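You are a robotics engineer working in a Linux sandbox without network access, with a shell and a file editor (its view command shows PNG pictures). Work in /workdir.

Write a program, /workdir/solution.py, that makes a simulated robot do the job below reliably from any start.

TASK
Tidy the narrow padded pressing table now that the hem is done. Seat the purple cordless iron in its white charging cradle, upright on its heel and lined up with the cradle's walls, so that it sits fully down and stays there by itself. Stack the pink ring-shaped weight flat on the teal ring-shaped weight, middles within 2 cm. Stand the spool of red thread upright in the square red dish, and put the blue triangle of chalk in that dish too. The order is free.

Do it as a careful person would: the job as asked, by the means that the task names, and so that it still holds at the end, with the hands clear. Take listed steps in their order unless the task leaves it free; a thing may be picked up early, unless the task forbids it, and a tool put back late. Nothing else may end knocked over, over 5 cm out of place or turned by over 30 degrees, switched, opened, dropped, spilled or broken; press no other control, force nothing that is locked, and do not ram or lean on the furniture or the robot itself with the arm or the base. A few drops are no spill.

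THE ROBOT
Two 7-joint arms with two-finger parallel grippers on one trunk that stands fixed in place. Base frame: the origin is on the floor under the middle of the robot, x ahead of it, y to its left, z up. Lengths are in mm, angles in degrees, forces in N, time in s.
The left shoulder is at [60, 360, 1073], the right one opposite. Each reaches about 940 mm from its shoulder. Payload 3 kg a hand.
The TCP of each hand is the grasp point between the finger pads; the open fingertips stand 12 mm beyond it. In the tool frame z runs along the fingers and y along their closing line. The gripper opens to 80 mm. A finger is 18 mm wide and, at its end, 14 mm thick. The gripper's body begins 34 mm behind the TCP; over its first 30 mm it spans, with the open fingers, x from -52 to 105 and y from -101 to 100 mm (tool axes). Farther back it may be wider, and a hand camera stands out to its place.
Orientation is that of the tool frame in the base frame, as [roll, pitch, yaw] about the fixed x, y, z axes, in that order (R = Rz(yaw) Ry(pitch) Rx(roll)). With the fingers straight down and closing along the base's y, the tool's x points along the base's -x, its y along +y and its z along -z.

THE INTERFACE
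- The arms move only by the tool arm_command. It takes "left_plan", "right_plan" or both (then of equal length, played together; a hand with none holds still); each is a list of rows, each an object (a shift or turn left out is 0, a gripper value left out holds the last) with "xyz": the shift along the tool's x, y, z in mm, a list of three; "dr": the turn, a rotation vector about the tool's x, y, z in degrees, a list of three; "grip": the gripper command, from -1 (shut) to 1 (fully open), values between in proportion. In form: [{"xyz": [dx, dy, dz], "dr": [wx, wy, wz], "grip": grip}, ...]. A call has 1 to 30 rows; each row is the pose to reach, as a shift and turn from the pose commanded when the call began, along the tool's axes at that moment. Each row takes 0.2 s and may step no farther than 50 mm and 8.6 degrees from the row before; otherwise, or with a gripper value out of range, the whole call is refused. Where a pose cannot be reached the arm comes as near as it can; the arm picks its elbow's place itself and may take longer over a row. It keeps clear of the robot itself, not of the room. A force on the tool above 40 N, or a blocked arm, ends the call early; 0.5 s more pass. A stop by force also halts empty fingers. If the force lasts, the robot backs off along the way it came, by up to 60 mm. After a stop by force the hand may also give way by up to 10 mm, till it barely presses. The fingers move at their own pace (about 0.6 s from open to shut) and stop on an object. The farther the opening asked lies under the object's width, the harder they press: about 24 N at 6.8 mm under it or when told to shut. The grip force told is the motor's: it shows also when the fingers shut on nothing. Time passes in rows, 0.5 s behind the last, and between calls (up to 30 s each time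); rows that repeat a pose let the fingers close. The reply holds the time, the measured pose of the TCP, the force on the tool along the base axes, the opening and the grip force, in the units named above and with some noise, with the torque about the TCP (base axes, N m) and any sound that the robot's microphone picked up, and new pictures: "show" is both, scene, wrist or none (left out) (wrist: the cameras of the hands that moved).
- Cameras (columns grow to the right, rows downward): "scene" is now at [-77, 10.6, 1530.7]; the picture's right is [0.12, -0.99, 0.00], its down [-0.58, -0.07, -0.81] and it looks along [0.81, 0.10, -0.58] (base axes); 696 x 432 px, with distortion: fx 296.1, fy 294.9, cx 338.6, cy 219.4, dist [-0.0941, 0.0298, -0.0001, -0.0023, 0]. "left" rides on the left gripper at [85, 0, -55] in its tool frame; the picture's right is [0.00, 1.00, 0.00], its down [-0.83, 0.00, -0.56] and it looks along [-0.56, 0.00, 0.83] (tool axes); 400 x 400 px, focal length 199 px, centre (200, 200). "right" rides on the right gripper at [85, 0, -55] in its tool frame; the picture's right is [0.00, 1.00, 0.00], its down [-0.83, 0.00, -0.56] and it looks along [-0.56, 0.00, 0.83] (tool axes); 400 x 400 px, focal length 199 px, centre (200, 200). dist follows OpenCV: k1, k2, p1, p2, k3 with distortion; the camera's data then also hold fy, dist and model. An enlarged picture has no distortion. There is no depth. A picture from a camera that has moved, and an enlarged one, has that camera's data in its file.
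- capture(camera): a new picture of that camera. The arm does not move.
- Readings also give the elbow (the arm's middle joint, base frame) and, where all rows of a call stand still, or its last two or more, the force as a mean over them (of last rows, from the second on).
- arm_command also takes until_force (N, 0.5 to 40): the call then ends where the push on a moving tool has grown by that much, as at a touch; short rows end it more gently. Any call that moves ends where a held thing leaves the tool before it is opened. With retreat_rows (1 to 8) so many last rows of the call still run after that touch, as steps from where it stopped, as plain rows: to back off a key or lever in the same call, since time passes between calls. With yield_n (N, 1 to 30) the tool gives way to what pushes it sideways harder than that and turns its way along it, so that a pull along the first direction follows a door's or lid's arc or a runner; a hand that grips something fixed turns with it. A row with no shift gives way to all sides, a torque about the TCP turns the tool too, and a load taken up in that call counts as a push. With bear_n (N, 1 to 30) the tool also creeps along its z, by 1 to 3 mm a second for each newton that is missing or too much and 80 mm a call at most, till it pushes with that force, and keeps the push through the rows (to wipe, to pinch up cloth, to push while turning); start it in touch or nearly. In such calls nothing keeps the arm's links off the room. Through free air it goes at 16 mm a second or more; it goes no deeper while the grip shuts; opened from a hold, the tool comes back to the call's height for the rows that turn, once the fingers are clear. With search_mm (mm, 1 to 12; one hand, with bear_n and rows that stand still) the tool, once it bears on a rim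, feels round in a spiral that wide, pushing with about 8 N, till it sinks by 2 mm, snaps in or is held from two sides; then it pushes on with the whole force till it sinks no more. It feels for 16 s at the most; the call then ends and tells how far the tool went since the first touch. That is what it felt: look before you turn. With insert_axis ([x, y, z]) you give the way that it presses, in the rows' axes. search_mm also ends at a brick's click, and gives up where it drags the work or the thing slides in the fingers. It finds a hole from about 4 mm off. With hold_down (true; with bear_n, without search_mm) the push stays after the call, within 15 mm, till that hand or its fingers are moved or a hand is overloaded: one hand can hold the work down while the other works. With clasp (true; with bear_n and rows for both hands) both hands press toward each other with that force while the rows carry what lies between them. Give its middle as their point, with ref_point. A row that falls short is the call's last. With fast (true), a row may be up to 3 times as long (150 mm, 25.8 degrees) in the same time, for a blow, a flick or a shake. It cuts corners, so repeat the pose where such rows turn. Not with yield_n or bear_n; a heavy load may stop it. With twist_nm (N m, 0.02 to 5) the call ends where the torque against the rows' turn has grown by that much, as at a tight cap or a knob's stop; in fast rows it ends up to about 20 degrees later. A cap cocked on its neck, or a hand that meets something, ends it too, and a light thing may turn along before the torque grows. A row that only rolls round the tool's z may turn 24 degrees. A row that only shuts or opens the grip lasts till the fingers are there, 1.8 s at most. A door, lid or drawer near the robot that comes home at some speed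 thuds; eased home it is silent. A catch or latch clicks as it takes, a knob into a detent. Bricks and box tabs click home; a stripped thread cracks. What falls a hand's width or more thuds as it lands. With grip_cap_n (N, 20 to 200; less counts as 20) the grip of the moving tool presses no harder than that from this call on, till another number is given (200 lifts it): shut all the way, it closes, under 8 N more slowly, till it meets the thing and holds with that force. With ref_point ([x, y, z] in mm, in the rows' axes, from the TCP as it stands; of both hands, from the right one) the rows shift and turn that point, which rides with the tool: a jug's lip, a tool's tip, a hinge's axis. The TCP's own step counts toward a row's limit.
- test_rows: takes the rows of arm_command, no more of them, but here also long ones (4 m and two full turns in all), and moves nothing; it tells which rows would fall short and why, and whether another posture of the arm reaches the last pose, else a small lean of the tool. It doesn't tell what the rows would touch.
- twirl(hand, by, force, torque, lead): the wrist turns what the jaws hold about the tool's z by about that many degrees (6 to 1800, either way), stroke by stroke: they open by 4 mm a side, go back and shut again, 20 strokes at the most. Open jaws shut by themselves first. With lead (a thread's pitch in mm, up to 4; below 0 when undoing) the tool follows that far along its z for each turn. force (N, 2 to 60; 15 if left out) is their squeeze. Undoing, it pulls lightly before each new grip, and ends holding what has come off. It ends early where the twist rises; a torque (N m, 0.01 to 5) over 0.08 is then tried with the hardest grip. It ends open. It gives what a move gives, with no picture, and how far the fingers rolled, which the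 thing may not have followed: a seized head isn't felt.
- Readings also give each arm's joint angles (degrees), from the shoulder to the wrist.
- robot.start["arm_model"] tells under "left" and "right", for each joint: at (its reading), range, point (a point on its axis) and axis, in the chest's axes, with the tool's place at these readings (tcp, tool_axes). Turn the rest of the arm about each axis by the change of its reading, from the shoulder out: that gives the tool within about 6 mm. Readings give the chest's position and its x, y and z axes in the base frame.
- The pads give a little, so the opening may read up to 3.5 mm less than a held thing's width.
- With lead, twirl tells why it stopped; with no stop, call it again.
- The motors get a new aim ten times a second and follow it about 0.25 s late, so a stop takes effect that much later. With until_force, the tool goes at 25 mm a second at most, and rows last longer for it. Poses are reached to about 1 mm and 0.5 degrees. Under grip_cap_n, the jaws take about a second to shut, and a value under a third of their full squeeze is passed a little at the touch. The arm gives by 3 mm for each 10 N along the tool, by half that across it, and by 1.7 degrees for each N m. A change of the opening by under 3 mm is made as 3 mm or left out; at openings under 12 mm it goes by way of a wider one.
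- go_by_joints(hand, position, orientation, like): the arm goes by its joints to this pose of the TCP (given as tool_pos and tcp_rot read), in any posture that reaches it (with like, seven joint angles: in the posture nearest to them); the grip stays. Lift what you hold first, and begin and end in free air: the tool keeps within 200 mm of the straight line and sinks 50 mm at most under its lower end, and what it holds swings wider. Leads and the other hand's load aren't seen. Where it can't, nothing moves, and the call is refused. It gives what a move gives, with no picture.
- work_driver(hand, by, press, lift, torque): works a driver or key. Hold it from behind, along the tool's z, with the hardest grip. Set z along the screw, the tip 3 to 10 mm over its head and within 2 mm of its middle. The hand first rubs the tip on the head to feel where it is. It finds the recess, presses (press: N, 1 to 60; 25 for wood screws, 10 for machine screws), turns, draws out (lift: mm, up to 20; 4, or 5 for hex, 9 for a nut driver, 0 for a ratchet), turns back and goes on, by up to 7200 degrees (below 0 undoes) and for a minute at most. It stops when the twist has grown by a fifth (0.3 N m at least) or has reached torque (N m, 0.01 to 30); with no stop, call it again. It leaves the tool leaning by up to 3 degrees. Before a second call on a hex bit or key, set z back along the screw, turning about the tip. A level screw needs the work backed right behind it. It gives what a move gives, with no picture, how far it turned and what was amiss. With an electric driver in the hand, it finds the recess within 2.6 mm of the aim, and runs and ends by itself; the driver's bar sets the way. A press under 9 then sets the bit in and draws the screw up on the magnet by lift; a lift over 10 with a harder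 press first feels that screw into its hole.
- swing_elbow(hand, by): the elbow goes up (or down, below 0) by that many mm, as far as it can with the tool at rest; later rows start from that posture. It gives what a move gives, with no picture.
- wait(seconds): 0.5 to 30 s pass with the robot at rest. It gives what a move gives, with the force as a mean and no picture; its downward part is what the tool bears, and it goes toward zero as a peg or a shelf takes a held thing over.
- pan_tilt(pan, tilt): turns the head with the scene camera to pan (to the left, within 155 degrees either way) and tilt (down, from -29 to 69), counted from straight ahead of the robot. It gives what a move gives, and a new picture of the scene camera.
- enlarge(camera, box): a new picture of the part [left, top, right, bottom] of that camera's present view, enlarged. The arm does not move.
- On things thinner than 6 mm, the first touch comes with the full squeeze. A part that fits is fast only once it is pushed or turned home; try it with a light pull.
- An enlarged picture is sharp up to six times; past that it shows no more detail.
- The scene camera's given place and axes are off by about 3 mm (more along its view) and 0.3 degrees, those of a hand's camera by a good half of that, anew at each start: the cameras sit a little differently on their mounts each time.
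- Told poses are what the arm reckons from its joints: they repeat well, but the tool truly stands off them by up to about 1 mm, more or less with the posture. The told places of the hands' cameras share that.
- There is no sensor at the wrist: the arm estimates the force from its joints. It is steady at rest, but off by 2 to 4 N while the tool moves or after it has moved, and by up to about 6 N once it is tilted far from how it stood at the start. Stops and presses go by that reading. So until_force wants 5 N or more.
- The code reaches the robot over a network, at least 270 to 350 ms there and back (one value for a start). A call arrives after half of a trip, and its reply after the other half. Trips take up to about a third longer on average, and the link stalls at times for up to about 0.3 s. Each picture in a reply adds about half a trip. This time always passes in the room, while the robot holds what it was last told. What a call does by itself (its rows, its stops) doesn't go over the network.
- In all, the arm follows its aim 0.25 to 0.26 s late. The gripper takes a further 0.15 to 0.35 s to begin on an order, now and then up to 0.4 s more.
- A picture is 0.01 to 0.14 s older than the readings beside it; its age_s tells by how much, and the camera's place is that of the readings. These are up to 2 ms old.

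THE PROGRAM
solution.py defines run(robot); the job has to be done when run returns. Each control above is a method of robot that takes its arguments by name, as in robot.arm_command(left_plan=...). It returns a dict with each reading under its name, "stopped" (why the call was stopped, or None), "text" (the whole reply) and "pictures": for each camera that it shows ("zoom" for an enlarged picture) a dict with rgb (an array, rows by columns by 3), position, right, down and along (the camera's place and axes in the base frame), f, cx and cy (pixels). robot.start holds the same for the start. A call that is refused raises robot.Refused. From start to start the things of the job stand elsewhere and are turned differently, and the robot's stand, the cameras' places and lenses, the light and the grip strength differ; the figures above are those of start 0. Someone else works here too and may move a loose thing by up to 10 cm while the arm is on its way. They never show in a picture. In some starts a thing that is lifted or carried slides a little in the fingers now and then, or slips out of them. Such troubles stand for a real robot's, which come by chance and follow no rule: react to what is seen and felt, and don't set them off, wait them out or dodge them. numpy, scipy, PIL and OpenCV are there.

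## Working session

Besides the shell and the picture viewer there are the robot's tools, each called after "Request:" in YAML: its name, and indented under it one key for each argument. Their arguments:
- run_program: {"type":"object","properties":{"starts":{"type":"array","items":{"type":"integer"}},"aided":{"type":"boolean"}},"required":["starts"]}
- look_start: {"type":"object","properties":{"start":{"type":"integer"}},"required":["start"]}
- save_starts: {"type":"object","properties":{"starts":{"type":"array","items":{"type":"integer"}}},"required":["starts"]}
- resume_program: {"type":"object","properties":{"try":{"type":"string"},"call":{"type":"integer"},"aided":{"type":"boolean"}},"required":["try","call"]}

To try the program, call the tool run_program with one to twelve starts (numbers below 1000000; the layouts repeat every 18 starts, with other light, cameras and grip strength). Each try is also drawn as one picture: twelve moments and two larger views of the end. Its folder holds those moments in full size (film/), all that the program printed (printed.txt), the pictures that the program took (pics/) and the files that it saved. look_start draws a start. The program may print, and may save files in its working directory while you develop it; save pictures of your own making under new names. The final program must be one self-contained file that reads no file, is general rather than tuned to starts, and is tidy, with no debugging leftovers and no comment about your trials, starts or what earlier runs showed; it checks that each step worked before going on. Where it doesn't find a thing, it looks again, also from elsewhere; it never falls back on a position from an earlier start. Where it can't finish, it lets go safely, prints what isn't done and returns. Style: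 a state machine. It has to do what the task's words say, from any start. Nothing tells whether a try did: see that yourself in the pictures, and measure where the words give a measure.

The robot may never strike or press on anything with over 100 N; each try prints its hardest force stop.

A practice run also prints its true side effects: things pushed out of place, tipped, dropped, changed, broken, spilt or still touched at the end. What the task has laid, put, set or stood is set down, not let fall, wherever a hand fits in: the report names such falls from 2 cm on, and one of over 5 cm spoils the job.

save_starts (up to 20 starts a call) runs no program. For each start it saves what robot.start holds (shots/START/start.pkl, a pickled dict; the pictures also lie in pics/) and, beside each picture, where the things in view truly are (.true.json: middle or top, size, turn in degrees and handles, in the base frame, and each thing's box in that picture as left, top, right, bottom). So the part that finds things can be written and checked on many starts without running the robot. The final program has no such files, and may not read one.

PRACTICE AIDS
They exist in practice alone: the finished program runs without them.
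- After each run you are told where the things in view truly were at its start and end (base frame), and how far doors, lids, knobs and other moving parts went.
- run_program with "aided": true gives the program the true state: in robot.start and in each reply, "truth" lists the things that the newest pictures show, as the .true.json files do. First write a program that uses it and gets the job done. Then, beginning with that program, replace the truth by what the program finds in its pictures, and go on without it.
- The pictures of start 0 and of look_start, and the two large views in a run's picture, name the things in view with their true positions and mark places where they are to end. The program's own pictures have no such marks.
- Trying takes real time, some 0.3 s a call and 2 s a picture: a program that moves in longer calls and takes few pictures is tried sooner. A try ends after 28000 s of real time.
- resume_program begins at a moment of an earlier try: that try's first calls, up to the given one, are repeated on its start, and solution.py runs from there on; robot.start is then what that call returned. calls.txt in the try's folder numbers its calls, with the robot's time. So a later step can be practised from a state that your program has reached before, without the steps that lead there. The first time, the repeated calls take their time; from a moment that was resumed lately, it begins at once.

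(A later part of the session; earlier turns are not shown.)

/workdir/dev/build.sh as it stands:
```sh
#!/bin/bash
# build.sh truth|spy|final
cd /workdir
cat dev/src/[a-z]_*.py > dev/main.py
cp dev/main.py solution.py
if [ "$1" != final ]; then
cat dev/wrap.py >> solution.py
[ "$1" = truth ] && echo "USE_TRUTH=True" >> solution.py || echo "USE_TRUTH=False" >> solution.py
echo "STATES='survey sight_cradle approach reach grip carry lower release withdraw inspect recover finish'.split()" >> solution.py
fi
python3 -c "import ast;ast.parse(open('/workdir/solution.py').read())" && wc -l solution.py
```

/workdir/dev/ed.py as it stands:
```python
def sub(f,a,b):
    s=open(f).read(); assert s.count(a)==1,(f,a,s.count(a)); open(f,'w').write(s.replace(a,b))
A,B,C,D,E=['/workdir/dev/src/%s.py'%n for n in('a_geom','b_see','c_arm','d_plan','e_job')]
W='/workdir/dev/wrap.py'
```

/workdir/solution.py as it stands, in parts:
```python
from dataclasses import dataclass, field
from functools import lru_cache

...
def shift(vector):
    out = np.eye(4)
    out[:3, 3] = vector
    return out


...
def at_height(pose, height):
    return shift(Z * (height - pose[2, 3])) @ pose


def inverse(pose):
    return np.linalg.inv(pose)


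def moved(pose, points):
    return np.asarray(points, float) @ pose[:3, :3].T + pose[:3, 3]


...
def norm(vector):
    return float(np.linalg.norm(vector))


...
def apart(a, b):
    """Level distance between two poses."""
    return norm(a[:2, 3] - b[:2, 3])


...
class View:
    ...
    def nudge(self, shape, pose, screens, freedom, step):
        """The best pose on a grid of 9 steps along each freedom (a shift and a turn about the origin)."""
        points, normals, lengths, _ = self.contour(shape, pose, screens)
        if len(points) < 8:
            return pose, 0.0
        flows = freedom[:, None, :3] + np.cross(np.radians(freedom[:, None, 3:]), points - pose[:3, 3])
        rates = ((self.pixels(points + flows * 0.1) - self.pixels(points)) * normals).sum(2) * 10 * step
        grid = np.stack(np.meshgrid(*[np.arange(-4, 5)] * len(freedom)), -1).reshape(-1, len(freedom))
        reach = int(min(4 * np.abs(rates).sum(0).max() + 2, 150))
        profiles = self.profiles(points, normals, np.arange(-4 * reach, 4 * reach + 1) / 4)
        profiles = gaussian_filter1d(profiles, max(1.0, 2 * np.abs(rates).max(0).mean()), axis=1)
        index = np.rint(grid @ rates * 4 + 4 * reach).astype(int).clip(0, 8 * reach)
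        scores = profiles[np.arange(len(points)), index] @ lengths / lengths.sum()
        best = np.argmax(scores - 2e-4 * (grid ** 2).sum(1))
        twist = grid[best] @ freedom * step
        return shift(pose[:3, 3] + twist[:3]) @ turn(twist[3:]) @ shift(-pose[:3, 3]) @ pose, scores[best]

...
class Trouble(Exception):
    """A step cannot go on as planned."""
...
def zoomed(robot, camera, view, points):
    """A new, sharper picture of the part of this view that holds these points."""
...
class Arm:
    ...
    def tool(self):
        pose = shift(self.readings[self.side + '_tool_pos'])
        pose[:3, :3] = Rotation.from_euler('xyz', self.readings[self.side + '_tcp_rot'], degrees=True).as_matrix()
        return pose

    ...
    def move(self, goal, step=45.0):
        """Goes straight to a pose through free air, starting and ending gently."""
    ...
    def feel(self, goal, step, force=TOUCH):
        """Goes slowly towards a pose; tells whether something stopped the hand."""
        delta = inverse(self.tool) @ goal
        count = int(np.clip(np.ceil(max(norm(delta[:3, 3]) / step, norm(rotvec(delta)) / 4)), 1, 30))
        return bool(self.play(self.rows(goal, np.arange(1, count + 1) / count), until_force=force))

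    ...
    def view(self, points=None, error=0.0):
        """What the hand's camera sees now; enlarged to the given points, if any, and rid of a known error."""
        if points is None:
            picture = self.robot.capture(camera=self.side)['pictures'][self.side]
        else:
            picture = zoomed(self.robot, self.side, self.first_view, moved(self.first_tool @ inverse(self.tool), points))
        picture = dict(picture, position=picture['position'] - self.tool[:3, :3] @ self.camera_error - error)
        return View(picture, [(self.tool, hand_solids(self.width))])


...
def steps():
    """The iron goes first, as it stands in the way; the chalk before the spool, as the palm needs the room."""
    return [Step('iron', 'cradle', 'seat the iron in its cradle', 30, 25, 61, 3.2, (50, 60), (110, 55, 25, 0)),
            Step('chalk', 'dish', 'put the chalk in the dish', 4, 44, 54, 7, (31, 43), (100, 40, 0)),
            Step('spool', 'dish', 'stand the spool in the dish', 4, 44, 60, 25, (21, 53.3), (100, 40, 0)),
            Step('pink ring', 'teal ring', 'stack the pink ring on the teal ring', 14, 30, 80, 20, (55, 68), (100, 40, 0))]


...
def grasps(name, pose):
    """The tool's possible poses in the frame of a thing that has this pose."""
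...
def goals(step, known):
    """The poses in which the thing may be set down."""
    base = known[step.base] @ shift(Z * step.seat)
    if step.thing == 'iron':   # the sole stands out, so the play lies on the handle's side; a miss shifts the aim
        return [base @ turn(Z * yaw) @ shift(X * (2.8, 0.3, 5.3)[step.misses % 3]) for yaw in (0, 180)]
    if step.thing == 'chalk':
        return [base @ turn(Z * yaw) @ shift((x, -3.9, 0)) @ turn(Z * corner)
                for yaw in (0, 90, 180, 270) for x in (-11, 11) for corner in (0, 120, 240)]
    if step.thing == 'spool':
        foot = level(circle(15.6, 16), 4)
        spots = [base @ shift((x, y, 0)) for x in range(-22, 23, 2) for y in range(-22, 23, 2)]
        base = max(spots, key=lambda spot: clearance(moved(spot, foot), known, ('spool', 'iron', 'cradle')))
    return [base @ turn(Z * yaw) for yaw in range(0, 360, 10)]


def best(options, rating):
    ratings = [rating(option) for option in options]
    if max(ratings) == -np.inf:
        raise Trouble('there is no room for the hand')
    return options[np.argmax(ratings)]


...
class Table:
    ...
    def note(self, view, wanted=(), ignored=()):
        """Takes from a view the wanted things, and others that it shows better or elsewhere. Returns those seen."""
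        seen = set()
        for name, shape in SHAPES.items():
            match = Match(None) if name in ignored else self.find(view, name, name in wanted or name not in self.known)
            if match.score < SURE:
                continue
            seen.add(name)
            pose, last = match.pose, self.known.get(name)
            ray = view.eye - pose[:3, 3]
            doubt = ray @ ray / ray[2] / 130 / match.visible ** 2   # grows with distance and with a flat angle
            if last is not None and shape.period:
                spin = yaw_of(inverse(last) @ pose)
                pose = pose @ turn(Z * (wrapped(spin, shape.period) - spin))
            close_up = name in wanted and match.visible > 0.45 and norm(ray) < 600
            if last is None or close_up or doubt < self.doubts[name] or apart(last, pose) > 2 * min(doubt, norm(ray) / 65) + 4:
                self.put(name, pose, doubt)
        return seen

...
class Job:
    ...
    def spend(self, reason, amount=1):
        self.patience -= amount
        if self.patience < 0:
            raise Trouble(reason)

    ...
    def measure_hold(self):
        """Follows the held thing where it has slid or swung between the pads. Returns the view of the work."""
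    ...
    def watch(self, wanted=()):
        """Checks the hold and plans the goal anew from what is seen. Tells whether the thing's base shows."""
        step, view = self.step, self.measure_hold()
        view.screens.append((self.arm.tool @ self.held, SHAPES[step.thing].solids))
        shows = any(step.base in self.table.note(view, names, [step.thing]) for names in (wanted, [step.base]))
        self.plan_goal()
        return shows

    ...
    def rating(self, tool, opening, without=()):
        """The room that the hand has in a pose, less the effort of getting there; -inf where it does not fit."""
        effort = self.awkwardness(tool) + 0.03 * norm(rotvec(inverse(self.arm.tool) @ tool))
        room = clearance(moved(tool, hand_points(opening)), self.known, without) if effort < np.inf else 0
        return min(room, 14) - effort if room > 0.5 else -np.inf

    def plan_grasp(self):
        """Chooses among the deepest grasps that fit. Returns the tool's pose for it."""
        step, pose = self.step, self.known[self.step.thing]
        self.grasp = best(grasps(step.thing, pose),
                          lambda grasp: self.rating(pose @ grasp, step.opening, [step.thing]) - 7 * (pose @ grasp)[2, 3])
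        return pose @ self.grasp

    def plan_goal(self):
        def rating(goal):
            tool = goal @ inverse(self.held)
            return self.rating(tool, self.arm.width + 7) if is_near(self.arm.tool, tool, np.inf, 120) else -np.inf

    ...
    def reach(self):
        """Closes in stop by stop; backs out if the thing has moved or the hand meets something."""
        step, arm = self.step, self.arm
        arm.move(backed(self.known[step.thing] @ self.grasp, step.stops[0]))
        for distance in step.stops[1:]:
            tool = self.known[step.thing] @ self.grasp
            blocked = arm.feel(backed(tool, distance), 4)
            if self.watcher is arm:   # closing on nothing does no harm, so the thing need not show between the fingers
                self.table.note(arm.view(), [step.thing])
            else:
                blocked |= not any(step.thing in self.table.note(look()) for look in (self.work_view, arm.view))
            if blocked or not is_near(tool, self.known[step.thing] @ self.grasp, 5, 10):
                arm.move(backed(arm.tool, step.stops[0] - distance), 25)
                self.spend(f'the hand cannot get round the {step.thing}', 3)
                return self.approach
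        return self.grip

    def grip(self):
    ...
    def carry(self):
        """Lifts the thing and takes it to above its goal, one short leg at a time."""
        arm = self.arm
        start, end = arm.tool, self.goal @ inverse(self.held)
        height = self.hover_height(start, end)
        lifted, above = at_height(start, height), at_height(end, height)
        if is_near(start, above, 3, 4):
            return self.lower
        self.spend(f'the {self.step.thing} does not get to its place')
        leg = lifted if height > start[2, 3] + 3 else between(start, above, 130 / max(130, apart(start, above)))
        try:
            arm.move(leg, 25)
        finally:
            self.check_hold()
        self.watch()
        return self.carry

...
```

```bash
cd /workdir/runs; grep -v "in hand" 031_start203/printed.txt | head -60 | cut -c1-170
```

```text
[0] 
[45] si ap9 rea gr19 ca ca ca ca ca lo35 rel wi in
[69] ap49 rea gr57 ca ca ca lo63 rel wi in
  ## moved chalk [417.0, 26.0, 905.0] -5.0 -> [416.0, 29.0, 905.0] -4.0 tilt 0 in inspect
  DROP spool 37 [415.0, -2.0, 916.0] 86.0 tilt 90 call 90
hacked: no good hold on the spool (opening 80 mm)
[94] ap71 rea gr79 ca ca ca ca rec rel wi in
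  !! wrong spool [ 0 -9 -2  0] approach 100
  !! hold spool [-9  0  9] tilt 90/90 carry 113
  !! hold spool [-8  0  9] tilt 90/90 lower 118
  !! hold spool [-9  0  8] tilt 90/90 lower 120
  !! hold spool [-8  0  8] tilt 90/90 lower 123
  !! hold spool [-8  0  9] tilt 90/90 lower 125
  !! hold spool [-9  0  9] tilt 90/90 lower 130
  !! hold spool [-8  0  9] tilt 90/90 lower 135
  !! hold spool [-9  0  9] tilt 90/90 lower 138
  !! hold spool [-8  0  9] tilt 90/90 lower 143
  !! hold spool [-9  0  9] tilt 90/90 lower 148
hacked: the spool does not go down in its place
  !! hold spool [-8  0  9] tilt 90/90 recover 150
  !! hold spool [-9  0  9] tilt 90/90 carry 152
  !! hold spool [-8  0  9] tilt 90/90 carry 156
  ## moved dish [407.0, 25.0, 909.0] 86.0 -> [408.0, 28.0, 909.0] 87.0 tilt 0 in lower
  ## moved chalk [416.0, 29.0, 905.0] -4.0 -> [417.0, 33.0, 905.0] -3.0 tilt 0 in lower
[169] ap97 ap100 rea gr107 ca ca ca ca lo115 ca lo120 ca lo125 ca lo130 ca lo135 ca lo140 ca lo145 rec ca ca ca ca lo156 ca ca lo163 rel wi in
  !! wrong spool [ 2 -9 -2  0] approach 180
  !! wrong spool [  1 -10   3   0] approach 186
  !! wrong spool [ 0 -8 -2  0] approach 192
[213] ap172 rea ap178 rea ap184 rea ap190 ap192 rea gr199 ca ca ca ca lo207 rel wi in
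  !! hold spool [-9  0  9] tilt 90/90 carry 228
  !! hold spool [-10   0  10] tilt 90/90 carry 232
  !! hold spool [-9  0  9] tilt 90/90 lower 235
  !! hold spool [-10   0   9] tilt 90/90 lower 237
  unseen dish lower 237
  unseen dish lower 237
hacked: the dish is no longer in its place
  unseen dish recover 238
  !! hold spool [-9  0  9] tilt 90/90 carry 240
  !! hold spool [-10   0   9] tilt 90/90 lower 243
  !! hold spool [-9  0  9] tilt 90/90 lower 245
  unseen dish lower 245
  unseen dish lower 245
hacked: the dish is no longer in its place
  stop 247 recover stopped in row 16 (right hand): the force on the tool changed by as mu
  !! wrong spool [ 1  5 -7  0] inspect 250
[250] ap215 rea gr222 ca ca ca ca ca lo232 rec ca ca lo240 rec rel wi in
[273] ap253 rea gr261 ca ca ca lo267 rel wi in
  !! hold spool [-9 -1 11] tilt 90/90 carry 290
  !! hold spool [-9  0 10] tilt 90/90 carry 292
  !! hold spool [-9  0 11] tilt 90/90 carry 294
  !! hold spool [-10   0  11] tilt 90/90 lower 297
  !! hold spool [-9  0 11] tilt 90/90 lower 299
  !! hold spool [-10   0   9] tilt 90/90 carry 301
  !! hold spool [-9  0 11] tilt 90/90 lower 304
  !! hold spool [-9  0 12] tilt 90/89 lower 306
  !! hold spool [-9  0 11] tilt 90/89 carry 308
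  !! hold spool [-9  0 12] tilt 90/89 lower 311
  !! hold spool [-9  0 11] tilt 90/90 lower 313
  !! hold spool [-9 -1 11] tilt 90/89 lower 316
  !! hold spool [-10  -1  11] tilt 90/90 lower 318
```

View /workdir/runs/031_start203/film.png

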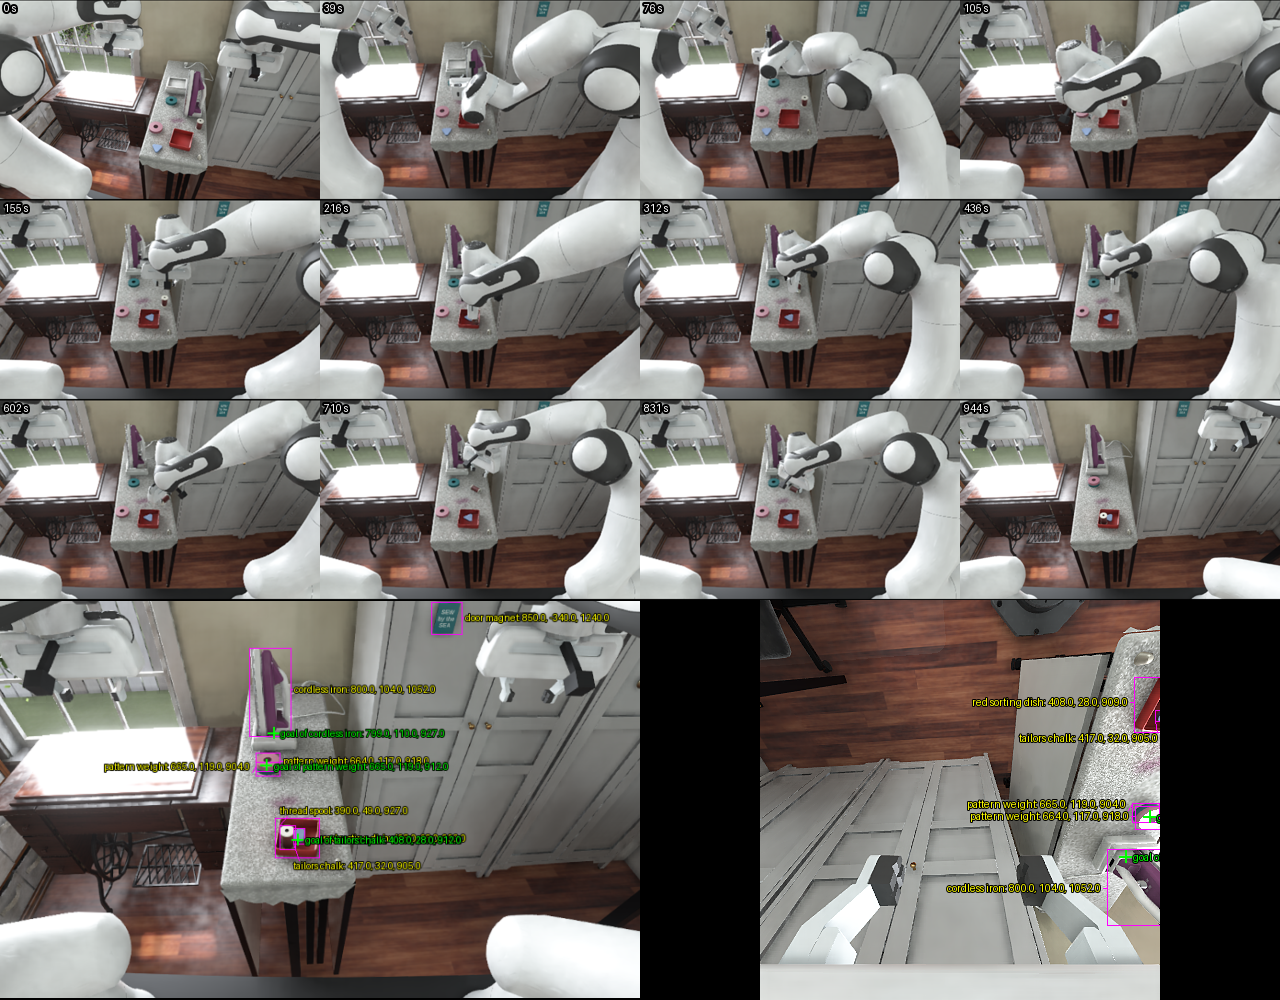

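```bash
cd /workdir/dev; python3 - <<'E'
exec(open('/workdir/dev/ed.py').read())
sub(E,'''        arm = self.arm
        end = self.goal @ inverse(self.held)
        above = at_height(end, arm.tool[2, 3])
        arm.move(above, 10)
        touched = arm.feel(shift(-Z * 8) @ end, 1.5)
        self.measure_hold()
        if touched and abs((arm.tool @ self.held - self.goal)[2, 3]) < 7:
            return self.release
        self.step.misses += 1
        arm.move(above, 15)
        self.spend(f'the {self.step.thing} does not go down in its place', 3)
        if not self.watch([self.step.base]) and not touched:
            raise Trouble(f'the {self.step.base} is no longer in its place')
''','''        step, arm = self.step, self.arm
        end = self.goal @ inverse(self.held)
        above = at_height(end, arm.tool[2, 3])
        arm.move(above, 10)
        touched = any(arm.feel(shift(-Z * depth) @ end, 1.5) for depth in (8, 18))
        self.measure_hold()
        rise = max((arm.tool @ self.held - self.goal)[2, 3], -step.seat)   # nothing rests below the table
        if touched and abs(rise) < 7:
            return self.release
        step.misses += 1
        arm.move(above, 15)
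        self.spend(f'the {step.thing} does not go down in its place', 3)
        if not self.watch([step.base]) and rise < 0:
            raise Trouble(f'the {step.base} is no longer in its place')
''')
E
cd /workdir; dev/build.sh final; awk 'length>120 {print FILENAME": "FNR": "length}' solution.py; python3 -m pyflakes solution.py; python3 -m pycodestyle --max-line-length=120 solution.py | head; sed -n 1,12p runs/031_start203/printed.txt | head -3; awk '$1>=19 && $1<=45' runs/031_start203/forces.txt | cut -c1-130; sed -n 19,45p runs/031_start203/calls.txt | tr '\n' ';'
```

```text
1190 solution.py
solution.py: 601: 121
solution.py: 628: 123
solution.py: 792: 127
solution.py: 970: 121
[0] 
  ## in hand iron [-1.  1. -0.] tilt 5 w 56 carry 25
  ## in hand iron [-3.  1. -0.] tilt 5 w 56 carry 28
20 grip arm_command [593.2, 15.2, 1017.4] [-179.2, -81.7, 0.7] [2.5, -1.3, 3.0] [0.15, 0.62, 0.02] 57.0 0.0 None
21 grip arm_command [595.5, 15.7, 1036.7] [-45.4, -90.0, -132.5] [1.6, -1.6, -1.5] [0.41, 0.7, -0.14] 57.0 0.3 None
22 grip arm_command [595.3, 15.9, 1037.7] [-28.1, -89.9, -150.2] [1.9, 0.0, 2.8] [0.67, 0.41, -0.2] 54.0 38.2 None
24 carry arm_command [595.6, 16.4, 1095.8] [130.7, -89.9, 51.0] [2.4, -1.6, -7.5] [0.25, 0.55, -0.02] 55.7 38.1 None
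27 carry arm_command [595.7, 16.3, 1102.5] [-56.4, -90.0, -121.9] [1.7, -0.8, -7.2] [0.44, 0.58, -0.17] 55.7 37.5 None
30 carry arm_command [708.3, 81.6, 1102.8] [-90.1, -87.0, -87.2] [2.2, -1.4, -6.6] [0.18, 0.61, 0.07] 55.7 37.8 None
33 carry arm_command [787.1, 127.0, 1103.8] [-80.9, -84.6, -95.6] [2.5, -0.9, -5.7] [0.22, 0.73, -0.14] 55.7 37.5 None
36 lower arm_command [787.2, 127.2, 1103.6] [-83.6, -84.4, -93.4] [2.8, -0.3, -6.9] [0.26, 0.72, -0.14] 55.7 37.9 None
37 lower arm_command [788.6, 126.3, 1072.7] [-81.4, -84.7, -95.6] [2.4, -2.0, -4.5] [0.24, 0.65, 0.11] 55.7 38.2 stopped in row 25
40 release arm_command [788.1, 126.4, 1072.6] [-81.1, -84.7, -95.8] [2.8, -1.6, 1.1] [0.14, 0.63, 0.15] 58.7 0.3 None
41 withdraw arm_command [784.6, 127.5, 1047.9] [178.8, -82.0, 4.6] [1.3, -3.1, 5.4] [0.11, 0.75, 0.07] 58.9 1.0 None
42 withdraw arm_command [784.4, 128.5, 1047.0] [179.2, -82.0, 4.3] [1.9, -1.7, 3.7] [0.15, 0.69, 0.2] 62.0 0.1 None
43 withdraw arm_command [735.5, 125.1, 1053.8] [179.2, -82.0, 4.3] [1.8, -1.7, 2.3] [0.29, 0.52, 0.08] 62.0 0.1 None
44 withdraw arm_command [675.2, 121.9, 1063.0] [179.4, -82.1, 3.8] [2.6, -1.1, 2.7] [0.3, 0.59, 0.03] 62.0 0.0 None
19 43.0 s enlarge;20 45.0 s arm_command;21 47.3 s arm_command;22 49.2 s arm_command;23 49.6 s enlarge;24 51.7 s arm_command;25 52.1 s capture;26 52.8 s enlarge;27 54.3 s arm_command;28 54.6 s capture;29 55.3 s enlarge;30 58.4 s arm_command;31 58.8 s capture;32 59.5 s enlarge;33 62.8 s arm_command;34 63.1 s capture;35 63.9 s enlarge;36 65.3 s arm_command;37 71.2 s arm_command;38 71.6 s capture;39 72.3 s enlarge;40 74.1 s arm_command;41 76.3 s arm_command;42 78.6 s arm_command;43 82.1 s arm_command;44 83.9 s arm_command;45 84.3 s capture;
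python3.13: No module named pyflakes
python3.13: No module named pycodestyle
```

```bash
cd /workdir/dev; python3 - <<'E'
exec(open('/workdir/dev/ed.py').read())
sub(E,"touched = any(arm.feel(shift(-Z * depth) @ end, 1.5) for depth in (8, 18))","touched = arm.feel(shift(-Z * 16) @ end, 1.5)")
sub(A,"from dataclasses import dataclass, field\n",'''"""Tidies the pressing table: iron into its cradle, chalk and spool into the dish, pink ring onto the teal one.

Things are found by fitting their known shapes to the edges and colours in the pictures. Each step runs through

    survey -> (sight_cradle) -> approach -> reach -> grip -> carry -> lower -> release -> withdraw -> inspect

and back to survey, which takes a step up again unless it is seen to be done. Trouble in any state leads to
recover, and finish tells what is left undone.
"""
from dataclasses import dataclass, field
''')
sub(C,'''            picture = zoomed(self.robot, self.side, self.first_view, moved(self.first_tool @ inverse(self.tool), points))
''','''            points = moved(self.first_tool @ inverse(self.tool), points)
            picture = zoomed(self.robot, self.side, self.first_view, points)
''')
sub(D,"'stack the pink ring on the teal ring', 14","'stack the ring weights', 14")
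sub(D,'''            if last is None or close_up or doubt < self.doubts[name] or apart(last, pose) > 2 * min(doubt, norm(ray) / 65) + 4:
''','''            elsewhere = last is None or apart(last, pose) > 2 * min(doubt, norm(ray) / 65) + 4
            if elsewhere or close_up or doubt < self.doubts[name]:
''')
sub(E,'''        step, pose = self.step, self.known[self.step.thing]
        self.grasp = best(grasps(step.thing, pose),
                          lambda grasp: self.rating(pose @ grasp, step.opening, [step.thing]) - 7 * (pose @ grasp)[2, 3])
        return pose @ self.grasp
''','''        def rating(grasp):
            return self.rating(pose @ grasp, step.opening, [step.thing]) - 7 * (pose @ grasp)[2, 3]

        step, pose = self.step, self.known[self.step.thing]
        self.grasp = best(grasps(step.thing, pose), rating)
        return pose @ self.grasp
''')
sub(B,"best = np.argmax(scores - 2e-4 * (grid ** 2).sum(1))\n        twist = grid[best]","pick = np.argmax(scores - 2e-4 * (grid ** 2).sum(1))\n        twist = grid[pick]")
sub(B,"scores[best]","scores[pick]")
E
cd /workdir; dev/build.sh final; awk 'length>120 {print FILENAME": "FNR": "length}' solution.py; python3 - <<'E'
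import ast,re,collections
src=open('/workdir/solution.py').read(); t=ast.parse(src)
cnt=collections.Counter(re.findall(r'[A-Za-z_]\w*',src))
for n in ast.walk(t):
    if isinstance(n,(ast.FunctionDef,ast.ClassDef)) and cnt[n.name]<2: print('unused def',n.name)
    if isinstance(n,ast.FunctionDef):
        st={x.id for x in ast.walk(n) if isinstance(x,ast.Name) and isinstance(x.ctx,ast.Store)}|{a.arg for a in n.args.args}
        ld={x.id for x in ast.walk(n) if isinstance(x,ast.Name) and isinstance(x.ctx,ast.Load)}
        if st-ld-{'_','self'}: print(n.name,st-ld)
for n in t.body:
    if isinstance(n,ast.Assign):
        for x in ast.walk(n.targets[0]):
            if isinstance(x,ast.Name) and cnt[x.id]<2: print('unused',x.id)
attrs=collections.defaultdict(set)
for n in ast.walk(t):
    if isinstance(n,ast.Attribute): attrs[n.attr].add(type(n.ctx).__name__)
print([a for a,c in attrs.items() if c=={'Store'}])
E
grep -n -B3 -A2 '^# ----' solution.py | head -70
```

```text
1203 solution.py
unused def __post_init__
search_fallen {'_', 'row'}
[]
21-X, Y, Z = np.eye(3)
22-
23-
24:# ------------------------------------------------------------------ poses (4 x 4, mm, degrees)
25-
26-def shift(vector):
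--
85-    return norm(a[:2, 3] - b[:2, 3])
86-
87-
88:# ------------------------------------------------------------------ shapes
89-
90-def circle(radius, count=28):
--
265-    'teal': (186, 22, 0.14, 2), 'blue': (218, 18, 0.10, 2), 'white': (0, 360, -1, 0.25)}
266-
267-
268:# ------------------------------------------------------------------ seeing
269-
270-def sampled(image, pixels):
--
483-        return shift(ray * rise / ray[2]) @ pose
484-
485-
486:# ------------------------------------------------------------------ arms
487-
488-DOWN = turn(Y * 180)   # fingers down, closing along the base's y, the camera on the robot's side
--
613-        return View(picture, [(self.tool, hand_solids(self.width))])
614-
615-
616:# ------------------------------------------------------------------ planning
617-
618-@dataclass
--
721-    return tuple((value - reach, value + reach) for value in pose[:2, 3])
722-
723-
724:# ------------------------------------------------------------------ keeping track of the things
725-
726-SURE = 0.35   # least score of a match that is believed
--
814-            self.known[name] = match.pose
815-
816-
817:# ------------------------------------------------------------------ the job
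818-
819-ATTEMPTS = 9   # for each step
```

```bash
cd /workdir/dev; python3 - <<'E'
exec(open('/workdir/dev/ed.py').read())
sub(E,'''        if step.thing == 'iron':
            self.table.note_lean''','''        if step.thing == 'iron' and 'iron' in self.known:
            self.table.note_lean''')
E
cd /workdir; dev/build.sh final; tail -12 solution.py
```

```text
1203 solution.py
        if arm.width > 2:
            arm.feel(shift(Z * (TABLE - 5 - (arm.tool @ self.held)[2, 3])) @ arm.tool, 2)
            self.goal = arm.tool @ self.held
        return self.release

    def finish(self):
        undone = [step.words for step in self.steps if not is_done(step, self.known)]
        print('Not done: ' + '; '.join(undone) if undone else 'All done.')


def run(robot):
    Job(robot).run()
```

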